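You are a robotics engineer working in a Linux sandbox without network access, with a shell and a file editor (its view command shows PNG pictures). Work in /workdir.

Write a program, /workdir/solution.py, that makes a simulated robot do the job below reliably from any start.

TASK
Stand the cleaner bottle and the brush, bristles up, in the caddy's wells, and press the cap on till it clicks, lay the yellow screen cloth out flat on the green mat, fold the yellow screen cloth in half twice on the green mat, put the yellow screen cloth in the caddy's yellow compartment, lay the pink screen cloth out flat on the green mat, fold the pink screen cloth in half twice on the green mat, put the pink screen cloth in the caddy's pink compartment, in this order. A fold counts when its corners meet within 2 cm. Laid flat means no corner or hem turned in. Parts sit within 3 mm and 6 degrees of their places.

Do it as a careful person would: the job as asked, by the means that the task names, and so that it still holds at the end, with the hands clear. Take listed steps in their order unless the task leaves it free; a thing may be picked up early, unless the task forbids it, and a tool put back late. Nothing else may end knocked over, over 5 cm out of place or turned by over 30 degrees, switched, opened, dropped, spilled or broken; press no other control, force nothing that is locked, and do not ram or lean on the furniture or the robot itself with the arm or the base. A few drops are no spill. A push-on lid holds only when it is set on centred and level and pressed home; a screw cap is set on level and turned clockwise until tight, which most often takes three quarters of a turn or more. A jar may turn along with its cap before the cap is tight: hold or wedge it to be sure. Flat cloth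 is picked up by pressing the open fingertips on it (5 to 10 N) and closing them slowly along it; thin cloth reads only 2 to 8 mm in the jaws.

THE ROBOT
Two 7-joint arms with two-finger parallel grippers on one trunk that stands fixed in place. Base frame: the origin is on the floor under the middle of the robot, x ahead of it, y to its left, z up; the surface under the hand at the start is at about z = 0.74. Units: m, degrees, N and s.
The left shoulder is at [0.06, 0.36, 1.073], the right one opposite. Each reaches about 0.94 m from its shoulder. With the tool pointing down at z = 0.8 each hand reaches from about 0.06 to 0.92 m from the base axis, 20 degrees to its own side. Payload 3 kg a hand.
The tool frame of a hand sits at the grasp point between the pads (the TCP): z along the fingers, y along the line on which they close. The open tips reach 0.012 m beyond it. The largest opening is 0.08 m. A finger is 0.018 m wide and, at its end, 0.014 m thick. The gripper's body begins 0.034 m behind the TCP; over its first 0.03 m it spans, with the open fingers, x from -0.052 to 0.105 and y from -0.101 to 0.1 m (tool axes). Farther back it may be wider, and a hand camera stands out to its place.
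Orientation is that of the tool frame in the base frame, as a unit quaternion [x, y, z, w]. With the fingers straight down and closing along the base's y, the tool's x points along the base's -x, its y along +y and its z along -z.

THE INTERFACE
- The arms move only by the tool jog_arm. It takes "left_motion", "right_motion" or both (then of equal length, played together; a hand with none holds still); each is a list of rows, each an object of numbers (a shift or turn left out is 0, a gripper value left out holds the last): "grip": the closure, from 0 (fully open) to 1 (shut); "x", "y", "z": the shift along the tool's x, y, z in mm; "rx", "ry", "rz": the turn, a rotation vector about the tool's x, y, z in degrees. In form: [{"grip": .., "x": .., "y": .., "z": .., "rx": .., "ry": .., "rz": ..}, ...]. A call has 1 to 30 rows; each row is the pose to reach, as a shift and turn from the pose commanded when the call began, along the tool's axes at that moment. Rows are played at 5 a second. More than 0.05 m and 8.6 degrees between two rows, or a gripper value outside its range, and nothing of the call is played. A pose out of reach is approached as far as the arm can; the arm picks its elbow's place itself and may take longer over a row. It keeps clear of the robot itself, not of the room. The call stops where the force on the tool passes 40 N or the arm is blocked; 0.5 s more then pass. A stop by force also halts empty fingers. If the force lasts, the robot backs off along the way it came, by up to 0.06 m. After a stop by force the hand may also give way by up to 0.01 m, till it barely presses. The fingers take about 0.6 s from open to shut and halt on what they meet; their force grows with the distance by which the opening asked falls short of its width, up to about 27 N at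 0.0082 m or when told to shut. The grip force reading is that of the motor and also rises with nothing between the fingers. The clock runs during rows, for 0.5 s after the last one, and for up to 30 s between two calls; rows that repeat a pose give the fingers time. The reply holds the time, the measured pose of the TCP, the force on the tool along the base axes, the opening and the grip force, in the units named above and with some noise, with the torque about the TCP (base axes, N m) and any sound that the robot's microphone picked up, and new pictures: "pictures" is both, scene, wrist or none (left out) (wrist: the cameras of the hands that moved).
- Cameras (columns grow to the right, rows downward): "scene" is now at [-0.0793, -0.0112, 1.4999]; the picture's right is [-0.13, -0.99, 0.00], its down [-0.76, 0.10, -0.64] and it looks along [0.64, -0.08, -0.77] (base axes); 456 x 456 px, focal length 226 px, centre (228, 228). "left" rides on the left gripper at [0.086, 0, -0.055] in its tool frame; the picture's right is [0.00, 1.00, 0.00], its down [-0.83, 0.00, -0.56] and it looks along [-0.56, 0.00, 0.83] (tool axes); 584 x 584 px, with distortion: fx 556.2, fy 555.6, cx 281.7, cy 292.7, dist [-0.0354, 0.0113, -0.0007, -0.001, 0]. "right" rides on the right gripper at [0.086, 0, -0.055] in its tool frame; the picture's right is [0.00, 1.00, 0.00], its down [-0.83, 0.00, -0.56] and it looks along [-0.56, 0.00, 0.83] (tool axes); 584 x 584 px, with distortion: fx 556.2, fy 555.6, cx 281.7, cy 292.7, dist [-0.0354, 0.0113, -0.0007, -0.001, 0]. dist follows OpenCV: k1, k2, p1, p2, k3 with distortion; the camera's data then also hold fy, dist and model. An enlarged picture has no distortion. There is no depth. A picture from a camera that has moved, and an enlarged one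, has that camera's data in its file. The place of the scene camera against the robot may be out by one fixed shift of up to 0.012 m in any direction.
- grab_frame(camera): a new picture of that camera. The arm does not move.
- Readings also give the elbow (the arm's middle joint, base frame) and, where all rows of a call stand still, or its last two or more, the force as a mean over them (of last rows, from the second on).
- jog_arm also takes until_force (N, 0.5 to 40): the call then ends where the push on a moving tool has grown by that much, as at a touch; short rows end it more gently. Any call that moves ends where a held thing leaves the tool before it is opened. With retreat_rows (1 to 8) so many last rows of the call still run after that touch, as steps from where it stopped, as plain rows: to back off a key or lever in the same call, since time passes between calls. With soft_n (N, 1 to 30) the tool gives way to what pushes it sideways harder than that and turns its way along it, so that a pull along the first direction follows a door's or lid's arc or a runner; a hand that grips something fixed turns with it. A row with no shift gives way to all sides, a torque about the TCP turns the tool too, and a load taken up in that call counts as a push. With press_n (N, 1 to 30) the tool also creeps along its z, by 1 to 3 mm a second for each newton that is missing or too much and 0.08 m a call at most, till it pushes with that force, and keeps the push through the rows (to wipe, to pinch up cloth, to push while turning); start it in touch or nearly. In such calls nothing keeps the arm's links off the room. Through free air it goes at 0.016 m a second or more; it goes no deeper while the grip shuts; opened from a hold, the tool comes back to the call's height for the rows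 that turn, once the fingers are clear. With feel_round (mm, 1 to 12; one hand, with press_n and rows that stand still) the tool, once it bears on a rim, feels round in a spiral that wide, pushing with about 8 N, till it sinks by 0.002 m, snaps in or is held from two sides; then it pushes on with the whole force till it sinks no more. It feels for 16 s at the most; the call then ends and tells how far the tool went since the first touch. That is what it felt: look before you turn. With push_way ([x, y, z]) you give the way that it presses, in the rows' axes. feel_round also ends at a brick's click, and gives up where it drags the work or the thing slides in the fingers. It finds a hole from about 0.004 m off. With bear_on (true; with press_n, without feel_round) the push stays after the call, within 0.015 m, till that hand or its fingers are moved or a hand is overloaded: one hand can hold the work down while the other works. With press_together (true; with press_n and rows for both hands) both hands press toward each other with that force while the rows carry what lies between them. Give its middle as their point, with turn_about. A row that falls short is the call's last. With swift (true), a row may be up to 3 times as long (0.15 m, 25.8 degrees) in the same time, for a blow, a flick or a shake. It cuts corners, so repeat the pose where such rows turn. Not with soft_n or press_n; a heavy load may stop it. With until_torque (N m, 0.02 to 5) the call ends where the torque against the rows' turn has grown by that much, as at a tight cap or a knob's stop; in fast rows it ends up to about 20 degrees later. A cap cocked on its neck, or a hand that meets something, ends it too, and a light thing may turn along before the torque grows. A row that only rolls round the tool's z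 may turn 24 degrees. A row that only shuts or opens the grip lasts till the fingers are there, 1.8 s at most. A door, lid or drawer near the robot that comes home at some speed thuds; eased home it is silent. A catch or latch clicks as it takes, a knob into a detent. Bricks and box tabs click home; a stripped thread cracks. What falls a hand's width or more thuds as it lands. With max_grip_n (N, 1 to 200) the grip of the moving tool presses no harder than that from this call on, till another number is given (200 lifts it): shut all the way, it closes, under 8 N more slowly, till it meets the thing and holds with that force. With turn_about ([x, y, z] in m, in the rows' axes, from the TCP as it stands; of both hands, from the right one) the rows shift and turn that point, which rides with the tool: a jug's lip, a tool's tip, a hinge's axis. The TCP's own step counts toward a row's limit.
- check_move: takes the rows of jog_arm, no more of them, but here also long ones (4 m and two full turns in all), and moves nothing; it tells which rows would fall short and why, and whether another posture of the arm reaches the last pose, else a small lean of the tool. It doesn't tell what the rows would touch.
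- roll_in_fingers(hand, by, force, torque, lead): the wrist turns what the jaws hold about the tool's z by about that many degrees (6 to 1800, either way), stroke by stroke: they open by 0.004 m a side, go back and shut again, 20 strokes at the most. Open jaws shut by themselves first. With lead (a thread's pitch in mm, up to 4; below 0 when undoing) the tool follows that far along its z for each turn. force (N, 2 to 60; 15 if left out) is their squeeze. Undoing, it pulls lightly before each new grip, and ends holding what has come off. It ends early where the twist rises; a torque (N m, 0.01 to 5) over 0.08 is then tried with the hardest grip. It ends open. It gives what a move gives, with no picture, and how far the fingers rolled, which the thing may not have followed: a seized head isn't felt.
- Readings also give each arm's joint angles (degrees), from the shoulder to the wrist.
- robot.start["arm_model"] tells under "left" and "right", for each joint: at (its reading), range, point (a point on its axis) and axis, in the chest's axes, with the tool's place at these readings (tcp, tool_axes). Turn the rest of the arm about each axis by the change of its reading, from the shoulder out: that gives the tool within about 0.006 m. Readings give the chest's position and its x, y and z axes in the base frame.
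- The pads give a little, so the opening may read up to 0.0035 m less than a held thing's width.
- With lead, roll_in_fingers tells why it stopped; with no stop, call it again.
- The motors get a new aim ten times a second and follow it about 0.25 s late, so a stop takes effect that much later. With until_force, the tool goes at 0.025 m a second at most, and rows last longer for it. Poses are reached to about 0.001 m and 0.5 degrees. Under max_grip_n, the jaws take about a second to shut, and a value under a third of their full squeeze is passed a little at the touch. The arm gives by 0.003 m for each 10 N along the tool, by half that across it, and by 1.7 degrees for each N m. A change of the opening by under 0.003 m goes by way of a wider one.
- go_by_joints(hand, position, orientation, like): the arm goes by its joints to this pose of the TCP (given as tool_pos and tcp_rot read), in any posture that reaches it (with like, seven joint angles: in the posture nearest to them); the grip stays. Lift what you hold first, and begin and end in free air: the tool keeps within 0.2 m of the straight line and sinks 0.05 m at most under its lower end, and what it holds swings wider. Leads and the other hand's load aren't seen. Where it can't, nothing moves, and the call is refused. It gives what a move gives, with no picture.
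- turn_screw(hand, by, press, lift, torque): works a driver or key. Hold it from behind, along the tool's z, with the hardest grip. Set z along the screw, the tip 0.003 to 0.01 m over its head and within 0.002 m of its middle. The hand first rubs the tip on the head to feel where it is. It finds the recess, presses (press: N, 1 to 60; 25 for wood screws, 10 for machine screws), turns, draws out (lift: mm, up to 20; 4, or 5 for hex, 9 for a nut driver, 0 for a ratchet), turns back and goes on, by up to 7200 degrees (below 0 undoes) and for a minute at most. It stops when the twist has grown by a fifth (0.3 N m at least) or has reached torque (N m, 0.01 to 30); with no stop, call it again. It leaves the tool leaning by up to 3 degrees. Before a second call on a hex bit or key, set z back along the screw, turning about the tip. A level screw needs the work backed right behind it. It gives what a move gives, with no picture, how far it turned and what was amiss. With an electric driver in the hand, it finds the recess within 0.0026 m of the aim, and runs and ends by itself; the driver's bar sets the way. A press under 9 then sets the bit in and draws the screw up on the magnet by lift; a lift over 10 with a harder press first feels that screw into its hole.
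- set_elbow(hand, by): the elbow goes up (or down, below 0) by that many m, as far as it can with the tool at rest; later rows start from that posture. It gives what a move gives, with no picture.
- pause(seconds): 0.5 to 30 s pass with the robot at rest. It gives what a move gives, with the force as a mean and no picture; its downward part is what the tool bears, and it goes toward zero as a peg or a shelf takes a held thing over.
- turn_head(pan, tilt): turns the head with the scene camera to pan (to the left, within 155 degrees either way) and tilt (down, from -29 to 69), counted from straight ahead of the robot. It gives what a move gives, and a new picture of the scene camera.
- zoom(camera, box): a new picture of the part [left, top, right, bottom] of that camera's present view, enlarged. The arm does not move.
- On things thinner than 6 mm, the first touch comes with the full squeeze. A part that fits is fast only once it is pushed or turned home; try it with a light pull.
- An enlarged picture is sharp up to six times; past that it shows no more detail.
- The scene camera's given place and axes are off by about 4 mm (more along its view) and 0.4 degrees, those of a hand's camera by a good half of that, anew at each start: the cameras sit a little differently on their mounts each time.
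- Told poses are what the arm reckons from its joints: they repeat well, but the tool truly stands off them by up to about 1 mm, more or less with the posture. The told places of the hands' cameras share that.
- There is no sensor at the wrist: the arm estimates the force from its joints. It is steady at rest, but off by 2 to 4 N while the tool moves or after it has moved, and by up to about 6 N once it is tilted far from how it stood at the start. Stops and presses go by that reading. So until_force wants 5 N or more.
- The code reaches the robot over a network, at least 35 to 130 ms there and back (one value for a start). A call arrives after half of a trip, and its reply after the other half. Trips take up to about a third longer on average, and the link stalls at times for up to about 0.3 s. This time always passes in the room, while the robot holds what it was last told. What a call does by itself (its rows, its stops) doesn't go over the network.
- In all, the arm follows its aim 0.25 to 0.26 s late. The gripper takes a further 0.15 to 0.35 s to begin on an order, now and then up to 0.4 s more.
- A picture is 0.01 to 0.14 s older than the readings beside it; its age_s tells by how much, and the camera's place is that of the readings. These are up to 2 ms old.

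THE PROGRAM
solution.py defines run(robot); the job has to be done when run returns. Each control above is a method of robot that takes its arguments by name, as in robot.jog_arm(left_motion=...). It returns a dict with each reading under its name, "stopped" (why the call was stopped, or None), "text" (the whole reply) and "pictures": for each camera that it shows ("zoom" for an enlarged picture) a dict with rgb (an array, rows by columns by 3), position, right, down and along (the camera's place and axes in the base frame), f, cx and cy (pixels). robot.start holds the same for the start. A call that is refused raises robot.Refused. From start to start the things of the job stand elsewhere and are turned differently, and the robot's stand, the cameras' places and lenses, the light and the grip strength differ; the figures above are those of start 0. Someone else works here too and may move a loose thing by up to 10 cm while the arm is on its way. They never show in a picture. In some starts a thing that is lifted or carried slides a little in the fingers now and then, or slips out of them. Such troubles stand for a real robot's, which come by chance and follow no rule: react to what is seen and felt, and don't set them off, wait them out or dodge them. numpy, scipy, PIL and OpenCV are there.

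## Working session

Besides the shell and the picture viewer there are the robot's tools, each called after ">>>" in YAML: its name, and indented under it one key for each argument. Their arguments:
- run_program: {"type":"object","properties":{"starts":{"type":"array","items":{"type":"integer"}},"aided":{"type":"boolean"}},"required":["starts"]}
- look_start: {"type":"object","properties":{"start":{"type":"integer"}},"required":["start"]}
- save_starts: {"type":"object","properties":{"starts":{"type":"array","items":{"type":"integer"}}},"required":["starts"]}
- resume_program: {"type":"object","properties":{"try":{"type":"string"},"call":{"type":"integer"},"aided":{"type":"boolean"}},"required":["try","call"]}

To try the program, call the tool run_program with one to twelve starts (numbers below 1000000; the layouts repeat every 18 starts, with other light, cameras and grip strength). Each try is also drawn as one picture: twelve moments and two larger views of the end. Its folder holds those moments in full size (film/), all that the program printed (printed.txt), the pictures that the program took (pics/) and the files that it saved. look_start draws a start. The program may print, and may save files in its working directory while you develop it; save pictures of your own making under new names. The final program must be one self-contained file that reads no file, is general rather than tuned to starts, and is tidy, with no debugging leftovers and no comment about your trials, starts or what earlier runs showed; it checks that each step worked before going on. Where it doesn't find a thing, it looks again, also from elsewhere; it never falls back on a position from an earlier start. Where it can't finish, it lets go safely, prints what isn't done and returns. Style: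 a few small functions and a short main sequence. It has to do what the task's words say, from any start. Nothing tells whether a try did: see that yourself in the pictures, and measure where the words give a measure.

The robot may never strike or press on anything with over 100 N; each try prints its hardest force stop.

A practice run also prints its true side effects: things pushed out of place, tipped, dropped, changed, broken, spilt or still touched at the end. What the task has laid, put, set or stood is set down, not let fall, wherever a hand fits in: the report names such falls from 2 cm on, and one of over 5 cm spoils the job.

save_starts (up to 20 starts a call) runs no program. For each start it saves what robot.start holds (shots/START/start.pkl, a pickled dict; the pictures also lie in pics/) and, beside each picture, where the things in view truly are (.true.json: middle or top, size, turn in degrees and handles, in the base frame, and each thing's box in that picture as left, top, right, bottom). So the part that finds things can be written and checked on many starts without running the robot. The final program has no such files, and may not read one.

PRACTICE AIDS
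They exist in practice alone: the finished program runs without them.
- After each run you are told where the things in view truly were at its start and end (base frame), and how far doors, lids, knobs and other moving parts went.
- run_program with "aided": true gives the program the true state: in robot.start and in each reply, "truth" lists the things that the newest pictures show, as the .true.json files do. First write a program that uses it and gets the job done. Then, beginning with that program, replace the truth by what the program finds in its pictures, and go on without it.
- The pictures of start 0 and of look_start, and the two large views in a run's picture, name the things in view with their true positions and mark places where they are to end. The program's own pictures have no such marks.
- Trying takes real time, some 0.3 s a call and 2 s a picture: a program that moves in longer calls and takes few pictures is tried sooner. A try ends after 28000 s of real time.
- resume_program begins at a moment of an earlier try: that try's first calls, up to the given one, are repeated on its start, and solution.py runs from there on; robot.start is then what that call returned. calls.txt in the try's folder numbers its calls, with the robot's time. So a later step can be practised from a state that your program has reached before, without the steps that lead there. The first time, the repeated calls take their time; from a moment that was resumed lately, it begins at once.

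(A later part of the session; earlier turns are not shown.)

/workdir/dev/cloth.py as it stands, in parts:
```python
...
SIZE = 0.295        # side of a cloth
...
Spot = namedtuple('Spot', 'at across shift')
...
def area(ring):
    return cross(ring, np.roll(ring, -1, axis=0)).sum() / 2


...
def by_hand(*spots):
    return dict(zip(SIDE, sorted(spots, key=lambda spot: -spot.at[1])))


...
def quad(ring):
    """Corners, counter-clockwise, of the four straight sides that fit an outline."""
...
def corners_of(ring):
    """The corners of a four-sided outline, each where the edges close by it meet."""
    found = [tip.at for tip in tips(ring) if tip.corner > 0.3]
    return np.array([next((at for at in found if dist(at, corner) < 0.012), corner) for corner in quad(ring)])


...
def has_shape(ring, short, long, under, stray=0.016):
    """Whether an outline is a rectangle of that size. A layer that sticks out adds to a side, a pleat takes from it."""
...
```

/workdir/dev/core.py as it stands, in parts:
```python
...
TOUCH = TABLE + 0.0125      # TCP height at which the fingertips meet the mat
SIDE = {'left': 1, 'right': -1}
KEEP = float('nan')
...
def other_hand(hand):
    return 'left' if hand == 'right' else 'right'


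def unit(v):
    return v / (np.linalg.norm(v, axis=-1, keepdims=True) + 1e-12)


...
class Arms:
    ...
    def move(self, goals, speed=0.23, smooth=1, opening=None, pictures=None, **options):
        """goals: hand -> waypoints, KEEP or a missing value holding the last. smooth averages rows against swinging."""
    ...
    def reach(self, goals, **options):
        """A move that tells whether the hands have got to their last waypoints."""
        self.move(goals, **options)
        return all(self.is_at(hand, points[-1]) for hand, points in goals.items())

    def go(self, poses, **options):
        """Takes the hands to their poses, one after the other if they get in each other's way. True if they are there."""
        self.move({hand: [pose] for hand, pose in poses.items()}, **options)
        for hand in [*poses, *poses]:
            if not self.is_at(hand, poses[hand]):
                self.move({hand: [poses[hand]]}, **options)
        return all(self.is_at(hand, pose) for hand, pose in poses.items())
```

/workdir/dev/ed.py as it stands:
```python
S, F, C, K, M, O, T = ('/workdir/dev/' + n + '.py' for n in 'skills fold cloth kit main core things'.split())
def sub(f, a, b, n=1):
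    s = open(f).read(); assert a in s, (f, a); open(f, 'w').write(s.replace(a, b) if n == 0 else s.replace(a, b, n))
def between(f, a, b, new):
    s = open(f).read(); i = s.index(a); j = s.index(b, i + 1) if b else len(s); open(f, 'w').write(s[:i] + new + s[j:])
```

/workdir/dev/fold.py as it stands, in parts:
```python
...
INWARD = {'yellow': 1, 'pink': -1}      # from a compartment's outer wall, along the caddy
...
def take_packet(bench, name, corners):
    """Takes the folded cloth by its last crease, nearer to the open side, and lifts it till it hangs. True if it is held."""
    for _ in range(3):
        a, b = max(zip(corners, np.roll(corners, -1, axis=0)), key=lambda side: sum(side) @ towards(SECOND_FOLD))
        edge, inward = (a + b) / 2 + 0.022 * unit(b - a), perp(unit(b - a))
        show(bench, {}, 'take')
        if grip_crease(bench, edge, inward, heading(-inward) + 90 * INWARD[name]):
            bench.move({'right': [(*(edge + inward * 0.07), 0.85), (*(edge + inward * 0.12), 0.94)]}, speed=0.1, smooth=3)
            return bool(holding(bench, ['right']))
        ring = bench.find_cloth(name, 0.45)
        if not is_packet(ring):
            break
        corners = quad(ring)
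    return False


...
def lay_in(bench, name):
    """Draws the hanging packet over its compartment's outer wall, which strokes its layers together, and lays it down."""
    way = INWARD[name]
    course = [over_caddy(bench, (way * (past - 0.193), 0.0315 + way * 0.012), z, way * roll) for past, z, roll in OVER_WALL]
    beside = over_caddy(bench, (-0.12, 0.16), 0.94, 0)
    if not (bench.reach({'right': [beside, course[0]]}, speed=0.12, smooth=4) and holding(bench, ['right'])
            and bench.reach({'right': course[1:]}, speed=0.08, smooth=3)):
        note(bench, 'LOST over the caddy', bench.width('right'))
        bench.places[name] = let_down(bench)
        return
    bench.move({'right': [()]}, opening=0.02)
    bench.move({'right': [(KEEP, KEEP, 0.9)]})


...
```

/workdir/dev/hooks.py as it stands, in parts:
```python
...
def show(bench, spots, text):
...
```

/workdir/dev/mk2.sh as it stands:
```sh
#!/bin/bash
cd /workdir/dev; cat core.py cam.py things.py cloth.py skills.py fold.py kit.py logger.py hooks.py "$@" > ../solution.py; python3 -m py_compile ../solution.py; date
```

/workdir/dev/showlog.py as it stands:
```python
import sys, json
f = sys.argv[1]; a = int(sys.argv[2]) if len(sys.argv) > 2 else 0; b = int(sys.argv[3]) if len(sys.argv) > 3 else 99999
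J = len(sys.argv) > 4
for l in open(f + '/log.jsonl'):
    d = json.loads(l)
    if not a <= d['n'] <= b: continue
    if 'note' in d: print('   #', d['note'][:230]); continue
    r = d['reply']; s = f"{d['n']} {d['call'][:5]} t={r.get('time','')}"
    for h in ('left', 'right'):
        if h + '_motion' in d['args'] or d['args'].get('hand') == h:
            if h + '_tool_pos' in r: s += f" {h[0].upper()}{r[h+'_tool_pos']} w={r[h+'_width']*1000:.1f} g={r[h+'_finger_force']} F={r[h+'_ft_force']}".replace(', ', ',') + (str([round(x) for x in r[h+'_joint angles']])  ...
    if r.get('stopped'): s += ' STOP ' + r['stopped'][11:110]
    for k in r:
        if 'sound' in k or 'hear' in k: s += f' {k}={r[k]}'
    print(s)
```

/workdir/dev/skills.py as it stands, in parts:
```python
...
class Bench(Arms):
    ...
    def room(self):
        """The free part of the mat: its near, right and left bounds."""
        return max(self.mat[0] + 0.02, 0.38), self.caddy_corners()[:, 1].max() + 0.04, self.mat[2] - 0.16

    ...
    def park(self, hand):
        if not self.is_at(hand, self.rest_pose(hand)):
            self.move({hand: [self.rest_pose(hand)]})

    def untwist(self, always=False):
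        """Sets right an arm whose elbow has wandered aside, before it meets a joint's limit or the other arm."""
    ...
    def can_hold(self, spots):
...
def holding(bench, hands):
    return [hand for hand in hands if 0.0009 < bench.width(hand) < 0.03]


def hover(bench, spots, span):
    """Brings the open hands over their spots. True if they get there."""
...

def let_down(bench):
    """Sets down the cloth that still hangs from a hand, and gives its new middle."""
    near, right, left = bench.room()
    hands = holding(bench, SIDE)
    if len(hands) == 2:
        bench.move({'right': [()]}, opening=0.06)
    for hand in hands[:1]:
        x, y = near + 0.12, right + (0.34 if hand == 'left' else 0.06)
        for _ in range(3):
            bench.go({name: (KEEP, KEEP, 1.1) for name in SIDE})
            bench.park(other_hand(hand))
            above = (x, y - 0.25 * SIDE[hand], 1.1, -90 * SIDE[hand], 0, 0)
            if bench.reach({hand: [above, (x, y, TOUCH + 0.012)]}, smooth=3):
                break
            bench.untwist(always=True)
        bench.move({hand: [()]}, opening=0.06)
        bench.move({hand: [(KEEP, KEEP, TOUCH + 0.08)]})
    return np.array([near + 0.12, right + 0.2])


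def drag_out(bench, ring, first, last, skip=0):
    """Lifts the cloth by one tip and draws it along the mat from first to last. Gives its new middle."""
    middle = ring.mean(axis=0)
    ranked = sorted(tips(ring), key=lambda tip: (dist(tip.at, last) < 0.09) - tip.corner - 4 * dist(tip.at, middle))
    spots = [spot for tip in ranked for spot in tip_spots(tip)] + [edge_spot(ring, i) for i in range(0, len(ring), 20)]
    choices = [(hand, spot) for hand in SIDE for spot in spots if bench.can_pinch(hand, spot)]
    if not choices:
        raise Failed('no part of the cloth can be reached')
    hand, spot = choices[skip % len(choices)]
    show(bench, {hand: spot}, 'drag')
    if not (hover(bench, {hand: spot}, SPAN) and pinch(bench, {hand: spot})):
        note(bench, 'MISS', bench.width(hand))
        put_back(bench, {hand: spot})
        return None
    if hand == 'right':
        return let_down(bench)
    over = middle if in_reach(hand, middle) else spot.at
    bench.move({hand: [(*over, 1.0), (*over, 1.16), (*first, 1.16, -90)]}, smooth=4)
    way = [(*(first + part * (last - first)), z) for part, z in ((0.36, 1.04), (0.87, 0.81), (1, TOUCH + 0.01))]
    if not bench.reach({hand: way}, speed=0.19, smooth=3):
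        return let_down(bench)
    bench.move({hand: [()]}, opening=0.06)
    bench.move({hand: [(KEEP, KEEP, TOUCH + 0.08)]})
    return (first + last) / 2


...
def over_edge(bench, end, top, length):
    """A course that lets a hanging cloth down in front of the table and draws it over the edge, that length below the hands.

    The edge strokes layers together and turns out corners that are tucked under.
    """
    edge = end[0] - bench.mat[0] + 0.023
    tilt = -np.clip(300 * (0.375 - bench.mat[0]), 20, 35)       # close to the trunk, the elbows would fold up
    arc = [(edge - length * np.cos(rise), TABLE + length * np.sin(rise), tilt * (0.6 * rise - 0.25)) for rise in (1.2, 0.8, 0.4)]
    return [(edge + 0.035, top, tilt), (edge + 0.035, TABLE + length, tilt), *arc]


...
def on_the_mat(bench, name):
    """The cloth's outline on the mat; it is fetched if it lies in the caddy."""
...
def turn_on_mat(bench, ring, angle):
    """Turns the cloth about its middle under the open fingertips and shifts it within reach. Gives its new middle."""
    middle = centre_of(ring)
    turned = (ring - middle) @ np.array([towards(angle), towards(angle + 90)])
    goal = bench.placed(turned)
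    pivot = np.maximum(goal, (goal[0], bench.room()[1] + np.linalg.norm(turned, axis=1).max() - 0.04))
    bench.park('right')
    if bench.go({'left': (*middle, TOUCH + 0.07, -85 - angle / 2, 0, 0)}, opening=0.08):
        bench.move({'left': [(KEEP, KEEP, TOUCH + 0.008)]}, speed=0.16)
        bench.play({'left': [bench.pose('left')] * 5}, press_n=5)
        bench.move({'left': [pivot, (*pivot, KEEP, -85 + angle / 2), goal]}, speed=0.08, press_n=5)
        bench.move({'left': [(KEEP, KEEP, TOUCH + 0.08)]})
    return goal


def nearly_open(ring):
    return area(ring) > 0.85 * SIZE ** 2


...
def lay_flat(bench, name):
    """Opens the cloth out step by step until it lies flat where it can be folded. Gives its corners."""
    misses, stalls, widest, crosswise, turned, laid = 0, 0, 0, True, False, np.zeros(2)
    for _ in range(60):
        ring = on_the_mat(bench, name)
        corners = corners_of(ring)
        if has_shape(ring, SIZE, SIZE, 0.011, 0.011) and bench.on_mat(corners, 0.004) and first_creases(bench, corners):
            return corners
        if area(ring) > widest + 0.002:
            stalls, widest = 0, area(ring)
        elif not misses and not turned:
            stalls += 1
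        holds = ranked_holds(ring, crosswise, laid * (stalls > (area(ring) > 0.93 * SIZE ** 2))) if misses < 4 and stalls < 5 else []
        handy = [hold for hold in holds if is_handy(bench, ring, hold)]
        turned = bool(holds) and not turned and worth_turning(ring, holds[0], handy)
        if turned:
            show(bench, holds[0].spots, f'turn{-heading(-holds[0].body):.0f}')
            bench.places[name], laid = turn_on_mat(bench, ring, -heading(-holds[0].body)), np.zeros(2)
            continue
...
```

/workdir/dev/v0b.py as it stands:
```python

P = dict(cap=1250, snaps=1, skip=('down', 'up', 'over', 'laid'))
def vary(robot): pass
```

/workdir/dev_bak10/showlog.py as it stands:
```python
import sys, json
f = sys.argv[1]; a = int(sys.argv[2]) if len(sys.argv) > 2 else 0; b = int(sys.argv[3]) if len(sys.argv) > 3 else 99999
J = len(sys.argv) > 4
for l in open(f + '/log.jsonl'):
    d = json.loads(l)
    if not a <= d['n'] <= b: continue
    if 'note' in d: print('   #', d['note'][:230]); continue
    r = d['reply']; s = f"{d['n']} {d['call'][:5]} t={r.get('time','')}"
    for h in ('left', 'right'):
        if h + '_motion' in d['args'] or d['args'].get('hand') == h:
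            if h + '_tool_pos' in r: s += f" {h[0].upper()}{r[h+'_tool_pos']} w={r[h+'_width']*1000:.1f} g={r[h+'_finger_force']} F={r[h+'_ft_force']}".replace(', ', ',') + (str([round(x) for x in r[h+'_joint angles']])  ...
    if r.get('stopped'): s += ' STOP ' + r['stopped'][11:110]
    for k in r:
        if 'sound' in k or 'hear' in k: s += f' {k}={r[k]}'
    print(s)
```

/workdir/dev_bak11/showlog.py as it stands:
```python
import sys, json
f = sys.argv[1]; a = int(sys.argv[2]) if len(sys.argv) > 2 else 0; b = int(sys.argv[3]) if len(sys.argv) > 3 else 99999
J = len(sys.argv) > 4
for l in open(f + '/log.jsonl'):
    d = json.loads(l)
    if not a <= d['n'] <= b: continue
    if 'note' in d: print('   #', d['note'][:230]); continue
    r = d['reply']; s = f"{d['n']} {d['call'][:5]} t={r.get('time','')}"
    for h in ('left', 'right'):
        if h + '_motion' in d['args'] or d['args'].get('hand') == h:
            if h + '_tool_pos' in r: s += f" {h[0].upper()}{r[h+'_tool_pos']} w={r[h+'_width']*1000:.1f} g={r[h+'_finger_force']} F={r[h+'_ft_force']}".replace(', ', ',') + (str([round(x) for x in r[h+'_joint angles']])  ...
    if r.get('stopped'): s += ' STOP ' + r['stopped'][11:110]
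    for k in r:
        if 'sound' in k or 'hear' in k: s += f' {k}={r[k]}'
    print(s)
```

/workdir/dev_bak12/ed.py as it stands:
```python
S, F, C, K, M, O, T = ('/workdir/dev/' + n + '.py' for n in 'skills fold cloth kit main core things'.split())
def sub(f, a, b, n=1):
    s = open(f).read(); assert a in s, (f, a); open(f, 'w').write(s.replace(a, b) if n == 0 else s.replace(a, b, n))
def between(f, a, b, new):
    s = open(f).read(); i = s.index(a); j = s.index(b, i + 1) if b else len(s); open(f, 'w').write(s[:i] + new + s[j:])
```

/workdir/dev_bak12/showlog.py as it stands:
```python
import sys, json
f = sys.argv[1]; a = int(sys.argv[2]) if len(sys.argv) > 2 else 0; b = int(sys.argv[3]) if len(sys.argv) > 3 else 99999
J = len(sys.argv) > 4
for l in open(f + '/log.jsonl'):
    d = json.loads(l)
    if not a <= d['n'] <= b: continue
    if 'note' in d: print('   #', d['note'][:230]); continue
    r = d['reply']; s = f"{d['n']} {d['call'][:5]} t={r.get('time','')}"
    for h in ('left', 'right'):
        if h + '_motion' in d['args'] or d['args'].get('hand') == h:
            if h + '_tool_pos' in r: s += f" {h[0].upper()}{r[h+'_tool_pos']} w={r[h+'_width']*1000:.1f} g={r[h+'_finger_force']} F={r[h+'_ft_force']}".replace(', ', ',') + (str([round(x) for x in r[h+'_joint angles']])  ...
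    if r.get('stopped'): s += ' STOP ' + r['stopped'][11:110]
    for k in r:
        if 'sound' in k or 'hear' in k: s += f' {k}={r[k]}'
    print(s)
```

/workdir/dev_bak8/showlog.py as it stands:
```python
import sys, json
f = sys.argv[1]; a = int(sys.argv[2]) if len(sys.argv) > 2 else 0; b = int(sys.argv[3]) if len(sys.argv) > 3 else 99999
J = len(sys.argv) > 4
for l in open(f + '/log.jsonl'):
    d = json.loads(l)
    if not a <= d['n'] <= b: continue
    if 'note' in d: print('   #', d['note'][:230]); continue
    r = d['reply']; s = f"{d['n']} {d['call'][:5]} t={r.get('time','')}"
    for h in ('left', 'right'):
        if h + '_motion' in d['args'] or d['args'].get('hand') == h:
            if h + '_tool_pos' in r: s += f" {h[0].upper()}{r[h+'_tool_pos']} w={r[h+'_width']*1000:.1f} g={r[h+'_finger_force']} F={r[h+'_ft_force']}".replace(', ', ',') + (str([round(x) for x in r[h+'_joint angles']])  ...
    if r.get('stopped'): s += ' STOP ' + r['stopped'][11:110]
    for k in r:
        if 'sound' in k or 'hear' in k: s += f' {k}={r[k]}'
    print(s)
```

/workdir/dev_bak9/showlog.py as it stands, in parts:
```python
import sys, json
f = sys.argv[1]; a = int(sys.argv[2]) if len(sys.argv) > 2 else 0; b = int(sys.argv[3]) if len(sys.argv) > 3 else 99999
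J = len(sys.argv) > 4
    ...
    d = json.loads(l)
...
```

View /workdir/view/a.png

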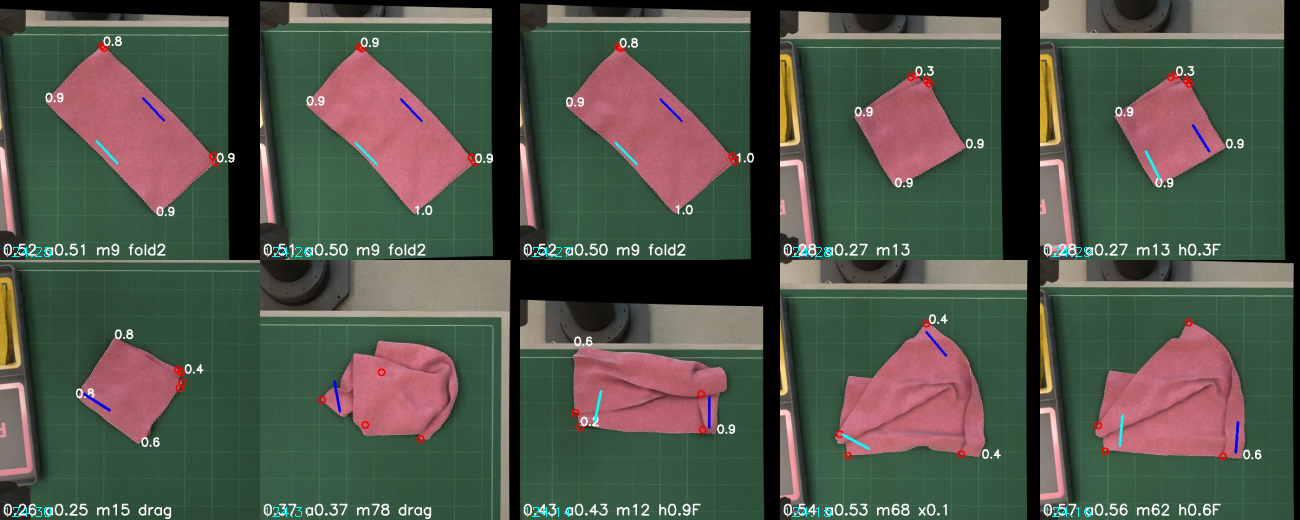

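```bash
cd /workdir; python3 dev/showlog.py runs/085_start109 141 146 j | cut -c1-330; python3 - <<'EOF'
import json
for l in open('/workdir/runs/085_start109/log.jsonl'):
    d=json.loads(l)
    if d['n'] in (141,143) and 'reply' in d: print(d['args'], d['reply']['text'][:900])
EOF
python3 dev/showlog.py runs/085_start108 166 169 | cut -c1-300;  python3 dev/showlog.py runs/085_start118 186 189 | cut -c1-300; python3 dev/showlog.py runs/085_start124 105 108 | cut -c1-300
```

```text
141 jog_a t=369.7 L[0.2513,0.2989,0.9193] w=2.6 g=19.3 F=[1.9,-1.1,0.6][58, -58, -58, 174, -39, 75, -44] R[0.2511,0.0342,0.9206] w=2.6 g=20.2 F=[1.7,-0.5,-0.6][23, 1, 36, 140, 21, 51, -46]
142 grab_ t=
   # now hang 303 [[5,153,-4],[3,-143,-2],[-12,-149,2],[6,140,5]] top 0.925 [(1, 167, 2.6), (-1, 168, 2.6)]
143 jog_a t=371.2 L[0.2512,0.2999,0.8842] w=2.6 g=20.0 F=[1.3,0.3,1.7][66, -61, -74, 174, -53, 75, -37] R[0.252,0.034,0.8722] w=2.6 g=20.3 F=[0.0,0.0,1.0][24, 9, 35, 142, 18, 43, -45]
   # LOST 0.0026 0.0026
144 jog_a t=372.5 R[0.252,0.0338,0.8718] w=59.5 g=0.1 F=[0.4,-0.8,0.9][24, 9, 35, 142, 18, 43, -45]
145 jog_a t=374.1 L[0.2517,0.2997,1.0993] w=2.6 g=20.0 F=[1.2,-0.2,-0.6][69, -74, -40, 155, -22, 105, -34] R[0.251,0.0342,1.0993] w=59.5 g=0.2 F=[0.9,-0.9,-0.8][22, -16, 32, 128, 25, 80, -45]
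146 jog_a t=376.6 R[0.5292,-0.2419,1.0312] w=59.5 g=0.0 F=[1.5,-1.6,1.0][4, -8, 10, 134, 2, 54, -77]
{'left_motion': [22, {'x': 36.74024813443398, 'y': -288.42575576014747, 'z': -158.00000000000003, 'rx': 19.99281003081399, 'ry': -0.6554494322714202, 'rz': -3.717238448919645}], 'right_motion': [22, {'x': -37.30835760742303, 'y': 271.02560238741245, 'z': -157.80000000000004, 'rx': -19.992810030813995, 'ry': 0.6554494322714154, 'rz': -3.7172384489196326}]} time: 369.7
left_tool_pos: [0.2513, 0.2989, 0.9193]
left_tcp_rot: [0.697, 0.695, -0.121, -0.125]
left_ft_force: [1.9, -1.1, 0.6]
left_wrist_torque: [-0.01, 0.29, -0.06]
left_width: 0.0026
left_finger_force: 19.3
left_joint angles: [58.3, -57.6, -58.0, 173.7, -38.8, 74.6, -44.1]
left_elbow: [-0.008, 0.6039, 1.2792]
right_tool_pos: [0.2511, 0.0342, 0.9206]
right_tcp_rot: [0.696, -0.696, -0.123, 0.127]
right_ft_force: [1.7, -0.5, -0.6]
right_wrist_torque: [0.03, 0.08, -0.19]
right_width: 0.0026
right_finger_force: 20.2
right_joint angles: [22.9, 1.4, 35.9, 140.5, 21.1, 51.4, -46.3]
right_elbow: [0.1101, -0.286, 1.387]
left joints allow a turn about the tool's z of: [150.0, -160.0]
right joints allow a turn about the tool's z of: [160.0, -160.0]
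chest position: [0.0001, -0.0002, 1.0729]
chest axes: [[1.0, -0.0002, 0.0], [0.0002, 1.0, 0.0003], [0.0, -0.0003, 1.0]]
head pan, tilt: [-6.3, 51.1]
{'left_motion': [30, {'x': -113.20237734378411, 'y': 447.1276701510503, 'z': -8.627939810396386, 'rx': -18.95712446968608, 'ry': 7.8522980589388425, 'rz': 44.53259522387928}], 'right_motion': [30, {'x': 35.71080193909441, 'y': -271.32883545410266, 'z': 55.357603237977024, 'rx': 18.95712446968608, 'ry': -7.852298058938839, 'rz': 44.53259522387927}]} time: 371.2
left_tool_pos: [0.2512, 0.2999, 0.8842]
left_tcp_rot: [0.697, 0.696, -0.121, -0.124]
left_ft_force: [1.3, 0.3, 1.7]
left_wrist_torque: [-0.22, 0.2, -0.04]
left_width: 0.0026
left_finger_force: 20.0
left_joint angles: [66.1, -61.3, -73.5, 173.7, -52.7, 74.7, -37.1]
left_elbow: [0.0249, 0.635, 1.2451]
left hand out of reach, approached as far as the arm can: row 4 (row 4: the arm would meet the robot's body; short by 0.013 m and 0.0 degrees)
right_tool_pos: [0.252, 0.034, 0.8722]
right_tcp_rot: [0.696, -0.696, -0.124, 0.126]
right_ft_force: [0.0, 0.0, 1.0]
right_wrist_torque: [0.0, -0.09, -0.01]
right_width: 0.0026
right_finger_force: 20.3
right_joint angles: [23.6, 9.2, 35.2, 141.5, 17.6, 43.2, -45.2]
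right_elbow: [0.148, -0.2691, 1.374]
left joints allow a turn about the tool's z of: [0.0, -150.0]
right joints allow a turn about the tool's z of: [160.0, -220.0]
chest position
166 jog_a t=415.0 L[0.6769,0.0543,0.7787] w=2.3 g=20.8 F=[-0.7,-2.7,-0.2] R[0.6492,-0.1449,0.78] w=2.1 g=22.1 F=[-0.1,-1.6,-1.2]
167 jog_a t=418.4 L[0.35,0.081,1.0954] w=1.8 g=18.8 F=[-0.8,0.1,1.0] R[0.3524,-0.1194,1.0985] w=2.1 g=21.8 F=[0.2,0.0,-0.6]
168 jog_a t=420.0 L[0.3505,0.0968,1.0952] w=0.0 g=27.0 F=[0.5,-0.7,1.7] R[0.3521,-0.1347,1.0988] w=2.1 g=22.5 F=[0.2,-1.2,0.3] STOP row 5 (left hand): the force on the tool changed by as much as was asked; the commanded pose now li
   # gap 0.198 0.232 run 0.36 0.0 0.0021
   # LOST 0.0 0.0021
169 jog_a t=420.7 L[0.3503,0.0963,1.1005] w=0.0 g=27.0 F=[-0.2,-1.2,0.7] R[0.3522,-0.1348,1.0998] w=2.1 g=21.3 F=[0.6,-0.9,-0.3]
186 jog_a t=496.1 L[0.3001,0.1887,1.0986] w=11.5 g=18.2 F=[2.1,-0.4,0.3] R[0.3005,0.0785,1.0991] w=2.4 g=18.6 F=[-0.2,0.1,-0.6]
187 jog_a t=498.1 L[0.3002,0.2131,1.0994] w=5.5 g=0.1 F=[0.2,-0.3,-0.1] R[0.3003,0.0534,1.0987] w=2.4 g=18.8 F=[0.0,1.1,0.0] STOP row 7 (right hand): the force on the tool changed by as much as was asked; the commanded pose now l
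   # gap 0.111 0.16 run 0.32 0.0055 0.0024
188 jog_a t=503.0 L[0.5896,0.2139,0.7796] w=0.0 g=24.0 F=[-1.8,-0.4,1.6] R[0.5897,0.05,0.7795] w=2.4 g=18.6 F=[-0.2,0.8,-0.2]
   # LOST 0.0 0.0024
189 jog_a t=505.5 L[0.5899,0.2132,1.0997] w=0.0 g=24.6 F=[1.0,-0.8,1.4] R[0.5901,0.0537,1.099] w=2.4 g=19.0 F=[-0.5,-0.1,0.1]
105 jog_a t=193.1 L[0.5136,0.4249,0.7547] w=11.9 g=1.2 F=[1.2,-0.9,2.1] R[0.4128,0.1943,0.7545] w=15.3 g=0.0 F=[1.8,0.3,6.3]
106 jog_a t=196.4 L[0.513,0.425,0.7833] w=4.9 g=20.1 F=[0.6,-0.5,-0.2] R[0.4126,0.1934,0.7812] w=2.3 g=17.7 F=[-0.2,0.4,0.7]
107 jog_a t=198.4 L[0.5759,0.3881,0.9569] w=4.9 g=19.2 F=[0.5,2.1,-0.9] R[0.4755,0.157,0.9562] w=0.0 g=24.6 F=[0.3,0.4,0.3] STOP row 8 (right hand): the held thing left the tool; the commanded pose is now the measured one
   # gap 0.252 0.252 run 0.27 0.0049 0.0
   # LOST 0.0049 0.0
108 jog_a t=199.8 L[0.5754,0.3873,1.1003] w=4.9 g=19.9 F=[1.0,0.6,-1.6] R[0.4748,0.1566,1.0996] w=0.0 g=24.1 F=[1.0,-1.4,0.9]
```

```bash
cd /workdir; cat > dev/stows2.py <<'EOF'
"""corner offsets relative to the top layer's, u toward the open side, v toward the hems; mat, then caddy"""
import sys, json, re, glob, numpy as np
for run in sys.argv[1:]:
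  for d in sorted(glob.glob(f'/workdir/runs/{run}_start*')):
    last = None; yaw = 0; hand = None
    for l in open(d + '/log.jsonl'):
        j = json.loads(l)
        if 'note' not in j:
            for t in j['reply'].get('truth') or []:
                if t['name'] == 'cleaning caddy': yaw = t['yaw'] + 90; cad = t['centre']
            continue
        t = j['note']; w = t.split()
        if w[0] == 'shape': prev, last = last, w
        if w[0] == 'seen' and '[[' in t: seenK = np.array(eval(t[t.index('[['):t.index(']]') + 2]))
        if t.startswith('now shut'): M = np.array(eval(w[3]))
        if t.startswith('now stowed'):
            K = np.array(eval(w[3])); a = np.radians(yaw); way = 1 if last[2] == 'yellow' else -1
            if run < '080': way = -1
            R = np.array([[-np.sin(a) * way, np.cos(a) * way, 0], [-np.cos(a) * way, -np.sin(a) * way, 0], [0, 0, 1]])
            b = np.radians(35); Q = np.array([[-np.sin(b), np.cos(b), 0], [-np.cos(b), -np.sin(b), 0], [0, 0, 1]])
            o = np.argsort(-(M[:, 2] + K[:, 2]))
            f = lambda X: str((X[o][1:, :2] - X[o][0, :2]).round().astype(int).tolist()).replace(' ', '').ljust(30)
            c = (seenK.mean(0)[:2] - cad[:2]) @ np.array([[np.cos(a), -np.sin(a)], [np.sin(a), np.cos(a)]])
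            print(d[-3:], last[1].rjust(2), last[2][0], f(M @ Q.T), f(K @ R.T), w[2], 'corners at', (c * 1000).round().astype(int), 'caddy', round(yaw), cad[:2], 'top', w[5])
EOF
python3 dev/stows2.py 085 | sort -k3,3; grep -n "COMPARTMENTS =" dev/things.py; sed -n 1,40p dev/things.py
```

```text
109 30 p [[-1,2],[-3,0],[3,-7]]         [[7,0],[5,-1],[16,-10]]        20 corners at [161 -44] caddy 8 [0.597, -0.235] top 0.768
110 30 p [[-3,0],[0,-2],[0,-9]]         [[-5,5],[-4,4],[-11,-2]]       11 corners at [165 -35] caddy 10 [0.675, -0.333] top 0.761
113 21 p [[0,4],[3,2],[6,-8]]           [[2,2],[3,3],[9,-6]]           11 corners at [167 -36] caddy -5 [0.726, -0.244] top 0.767
120 27 p [[1,-1],[3,-10],[3,-3]]        [[1,-1],[5,-11],[1,-2]]        12 corners at [166 -36] caddy 0 [0.635, -0.235] top 0.767
122 23 p [[7,8],[9,4],[12,-5]]          [[14,7],[1,12],[13,3]]         28 corners at [156 -42] caddy 2 [0.577, -0.256] top 0.77
123 17 p [[-2,1],[1,-1],[4,-9]]         [[-3,5],[0,2],[3,-4]]          11 corners at [169 -30] caddy 14 [0.693, -0.237] top 0.762
125 21 p [[-3,2],[-4,-2],[0,-9]]        [[-2,7],[-3,5],[-9,1]]         10 corners at [161 -42] caddy 7 [0.58, -0.352] top 0.761
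108  7 y [[0,6],[6,-7],[0,6]]           [[6,5],[16,-9],[2,5]]          20 corners at [-164  100] caddy 1 [0.689, -0.433] top 0.768
109 21 y [[9,12],[14,-3],[9,7]]         [[17,10],[18,0],[12,8]]        25 corners at [-161   97] caddy 8 [0.597, -0.235] top 0.762
110 17 y [[-1,3],[-2,-1],[1,-11]]       [[7,1],[7,-2],[5,-9]]          11 corners at [-165   98] caddy 10 [0.675, -0.333] top 0.762
113 11 y [[0,6],[-4,1],[-3,-2]]         [[-5,11],[-6,7],[-17,7]]       18 corners at [-159   98] caddy -5 [0.726, -0.244] top 0.775
118  8 y [[-2,2],[0,-3],[1,-7]]         [[-9,6],[-1,2],[-9,1]]         10 corners at [-164   96] caddy 8 [0.677, -0.184] top 0.765
120 10 y [[3,0],[8,-11],[8,-3]]         [[10,0],[16,-8],[8,1]]         18 corners at [-166   93] caddy 0 [0.635, -0.235] top 0.768
122  9 y [[0,4],[5,-8],[1,0]]           [[10,0],[12,-8],[6,-1]]        14 corners at [-169   97] caddy 2 [0.577, -0.256] top 0.768
123  9 y [[-2,1],[1,-1],[-1,-8]]        [[-3,3],[3,-1],[-3,-4]]        8 corners at [-170   91] caddy 14 [0.693, -0.237] top 0.76
124 11 y [[1,-2],[8,-12],[3,-3]]        [[6,-3],[13,-10],[5,-2]]       17 corners at [-165  100] caddy 6 [0.578, -0.186] top 0.762
125 13 y [[0,2],[1,1],[2,-5]]           [[0,2],[1,-1],[-2,-6]]         9 corners at [-168   91] caddy 7 [0.58, -0.352] top 0.767
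6:COMPARTMENTS = {'yellow': (-0.097, 0.0275), 'pink': (0.097, 0.0275)}        # in the caddy's own axes


# ---------------------------------------------------------------- finding the mat, the caddy and its parts

FLOOR, RIM = TABLE + 0.004, TABLE + 0.036       # of the caddy
COMPARTMENTS = {'yellow': (-0.097, 0.0275), 'pink': (0.097, 0.0275)}        # in the caddy's own axes

# sections: heights and radii in mm from the bottom up, and whether the section shows the colour
Part = namedtuple('Part', 'name colour sections grip_height grip_width well')
BOTTLE = Part('bottle', 'blue', [(1, 18, 28, 18, 1), (28, 18, 66, 18, 0), (66, 18, 80, 18, 1), (80, 18, 91, 12, 1),
                                 (91, 10, 102, 10, 0), (102, 6.5, 118, 6.5, 0)], 0.1045, 0.02, (-0.08, -0.097))
BRUSH = Part('brush', 'wood', [(1, 14, 52, 14, 1), (52, 14, 65, 14, 0), (65, 12, 93, 15, 0)], 0.064, 0.028, (0.03, -0.097))
CAP = Part('cap', 'blue', [(0, 13.2, 32.5, 13.2, 1)], 0.022, 0.0265, None)

Sighting = namedtuple('Sighting', 'foot match')
UP = np.array([0.0, 0.0, 1.0])


def mat_bounds(pic, centre, half):
    """Near, far and left edge of as much of the mat as a picture shows."""
    plan = Plan(pic, centre, half, step=half / 300)
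    mask = cv2.morphologyEx(colour(plan.rgb, 'green'), cv2.MORPH_CLOSE, np.ones((5, 5), np.uint8))
    points = plan.points(np.argwhere(cv2.morphologyEx(mask, cv2.MORPH_OPEN, np.ones((5, 5), np.uint8)))[:, ::-1])
    if len(points) * plan.step ** 2 < 0.05:
        return None
    return np.array([*np.percentile(points[:, 0], [0.5, 99.5]), np.percentile(points[:, 1], 99.7)])


def in_caddy(caddy, points):
    """Base frame places of points given in the axes of a caddy at (x, y, angle)."""
    return caddy[:2] + np.asarray(points) @ np.array([towards(caddy[2]), towards(caddy[2] + 90)])


def rectangle(middle, half_x, half_y):
    return np.asarray(middle) + np.array([(-1, -1), (1, -1), (1, 1), (-1, 1)]) * (half_x, half_y)


def printed_frame(name, margin=0.0):
    corners = rectangle(COMPARTMENTS[name], 0.0815 + margin, 0.079 + margin)
    return np.linspace(corners, np.roll(corners, -1, axis=0), 30, endpoint=False).reshape(-1, 2)
```

```bash
cd /workdir; python3 - <<'EOF'
exec(open('/workdir/dev/ed.py').read())
between(S, "def let_down(bench):", "def drag_out(", '''def let_down(bench):
    """Sets down the cloth that still hangs from a hand, and gives its new middle."""
    near, right, left = bench.room()
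    hands = holding(bench, SIDE)
    if len(hands) == 2:
        bench.move({'right': [()]}, opening=0.06)
    for hand in hands[:1]:
        first, last = (0.09, 0.34) if hand == 'left' else (0.17, 0.05)
        way = [(near + 0.12, right + first, 1.1, -90 * SIDE[hand], 0, 0), (KEEP, right + last, TOUCH + 0.012)]
        for attempt in range(3):
            if attempt:
                bench.untwist(always=True)
            bench.go({name: (KEEP, KEEP, 1.1) for name in SIDE})
            bench.park(other_hand(hand))
            if bench.reach({hand: way}, smooth=3):
                break
        else:
            bench.move({hand: [(KEEP, KEEP, TOUCH + 0.012)]}, until_force=8)
        bench.move({hand: [()]}, opening=0.06)
        bench.move({hand: [(KEEP, KEEP, TOUCH + 0.08)]})
    return np.array([near + 0.12, right + 0.2])


''')
sub(S, "tilt = -np.clip(300 * (0.375 - bench.mat[0]), 20, 35) ", "tilt = -np.clip(290 * (0.403 - bench.mat[0]), 20, 42) ")
sub(S, '''    bench.park('right')
    if bench.go({'left': (*middle, TOUCH + 0.07, -85 - angle / 2, 0, 0)}, opening=0.08):''', '''    twist = angle + np.clip(0.35 * angle, -25, 25)      # the cloth lags behind the fingers
    bench.park('right')
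    if bench.go({'left': (*middle, TOUCH + 0.07, -85 - twist / 2, 0, 0)}, opening=0.08):''')
sub(S, "(*pivot, KEEP, -85 + angle / 2)", "(*pivot, KEEP, -85 + twist / 2)")
sub(S, "return area(ring) > 0.85 * SIZE ** 2", "return area(ring) > 0.76 * SIZE ** 2")
sub(S, "def nearly_open(ring):", '''def stroke_corners(bench, corners, trailing):
    """Strokes the two corners that trailed outwards with shut fingers just above the mat, as they may have been left standing up."""
    ways = [(corner, 0.04 * unit(corner - corners.mean(axis=0))) for corner in sorted(corners, key=lambda at: -at @ trailing)[:2]]
    spots, low = by_hand(*[Spot(corner - way, 0, way) for corner, way in ways]), TOUCH + 0.004
    if bench.can_hold(spots) and hover(bench, spots, 0.001):
        bench.move({hand: [(KEEP, KEEP, low + 0.01)] for hand in SIDE}, speed=0.16)
        bench.move({hand: [(*spot.at, low), spot.at + spot.shift, (KEEP, KEEP, low + 0.025)] for hand, spot in spots.items()}, speed=0.055)


def nearly_open(ring):''')
sub(S, '''        ring = on_the_mat(bench, name)
        corners = corners_of(ring)
        if has_shape(ring, SIZE, SIZE, 0.011, 0.011)''', '''        ring = on_the_mat(bench, name)
        if laid.any() and has_shape(ring, SIZE, SIZE, 0.016, 0.026):
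            show(bench, {}, 'stroke')
            stroke_corners(bench, quad(ring), laid)
            ring = on_the_mat(bench, name)
        corners = corners_of(ring)
        if has_shape(ring, SIZE, SIZE, 0.011, 0.011)''')
sub(F, "(a + b) / 2 + 0.022 * unit(b - a)", "(a + b) / 2 + (0.027 + 0.005 * INWARD[name]) * unit(b - a)")
sub(F, "0.0315 + way * 0.012)", "0.0365 + way * 0.017)")
EOF
grep -n "def is_at" -A4 dev/core.py; cat dev/mockall.sh
```

```text
124:    def is_at(self, hand, pose):
125-        off = np.nan_to_num(self.pose(hand)[:len(pose)] - pose)
126-        return np.linalg.norm(off[:3]) < 0.006 and all(abs(off[3:]) < 4)
127-
128-    def reach(self, goals, **options):
cd /workdir; sed 's#/tmp/mock#/tmp/mock2#g' dev/mock.py > /tmp/mock_b.py
python3 dev/mock.py 0 1 2 3 4 5 6 7 8 > /tmp/m1.txt 2>&1 & python3 /tmp/mock_b.py 9 10 11 12 13 14 15 16 17 > /tmp/m2.txt 2>&1; wait; cat /tmp/m1.txt /tmp/m2.txt | grep -v WARN | cut -c1-330
```

```bash
cd /workdir; sed -i 's/cap=1250/cap=1150/' dev/v0b.py; bash dev/mk2.sh main.py v0b.py; bash dev/mockall.sh | cut -c1-200
```

```text
0 calls 430 time 990 {}
1 calls 186 time 401 {}
2 calls 311 time 712 {('drag_out', 'left'): (0.715, [0.81, 0.3, 1.13])}
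Stopped: time cap. Not done: folding the pink cloth and putting it away
3 calls 508 time 1151 {('spread', 'right'): (0.715, [0.74, -0.01, 1.1]), ('slide', 'right'): (0.714, [0.7, 0.1, 0.76])}
4 calls 161 time 358 {}
5 calls 283 time 639 {('spread', 'right'): (0.75, [0.77, 0.05, 1.03])}
6 calls 481 time 1084 {('spread', 'right'): (0.717, [0.79, -0.08, 1.04])}
7 calls 240 time 541 {}
8 calls 349 time 795 {('spread', 'left'): (0.714, [0.8, 0.12, 1.04]), ('spread', 'right'): (0.714, [0.76, -0.07, 1.1])}
Stopped: the brush is not to be seen standing. Not done: standing the brush in its well; pressing the cap on; folding the yellow cloth and putting it away; folding the pink cloth and putting it away
9 calls 28 time 55 {}
Stopped: time cap. Not done: folding the yellow cloth and putting it away; folding the pink cloth and putting it away
10 calls 514 time 1163 {('spread', 'left'): (0.715, [0.77, 0.1, 1.1]), ('spread', 'right'): (0.731, [0.7, 0.09, 1.1])}
11 calls 470 time 1071 {('spread', 'right'): (0.737, [0.77, -0.02, 1.1])}
12 calls 290 time 649 {('drag_out', 'left'): (0.735, [0.83, 0.41, 1.14])}
13 calls 154 time 332 {}
14 calls 248 time 549 {}
15 calls 237 time 528 {}
16 calls 288 time 644 {('spread', 'right'): (0.722, [0.74, 0.04, 1.04])}
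17 calls 172 time 375 {}
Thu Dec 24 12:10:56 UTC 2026
```

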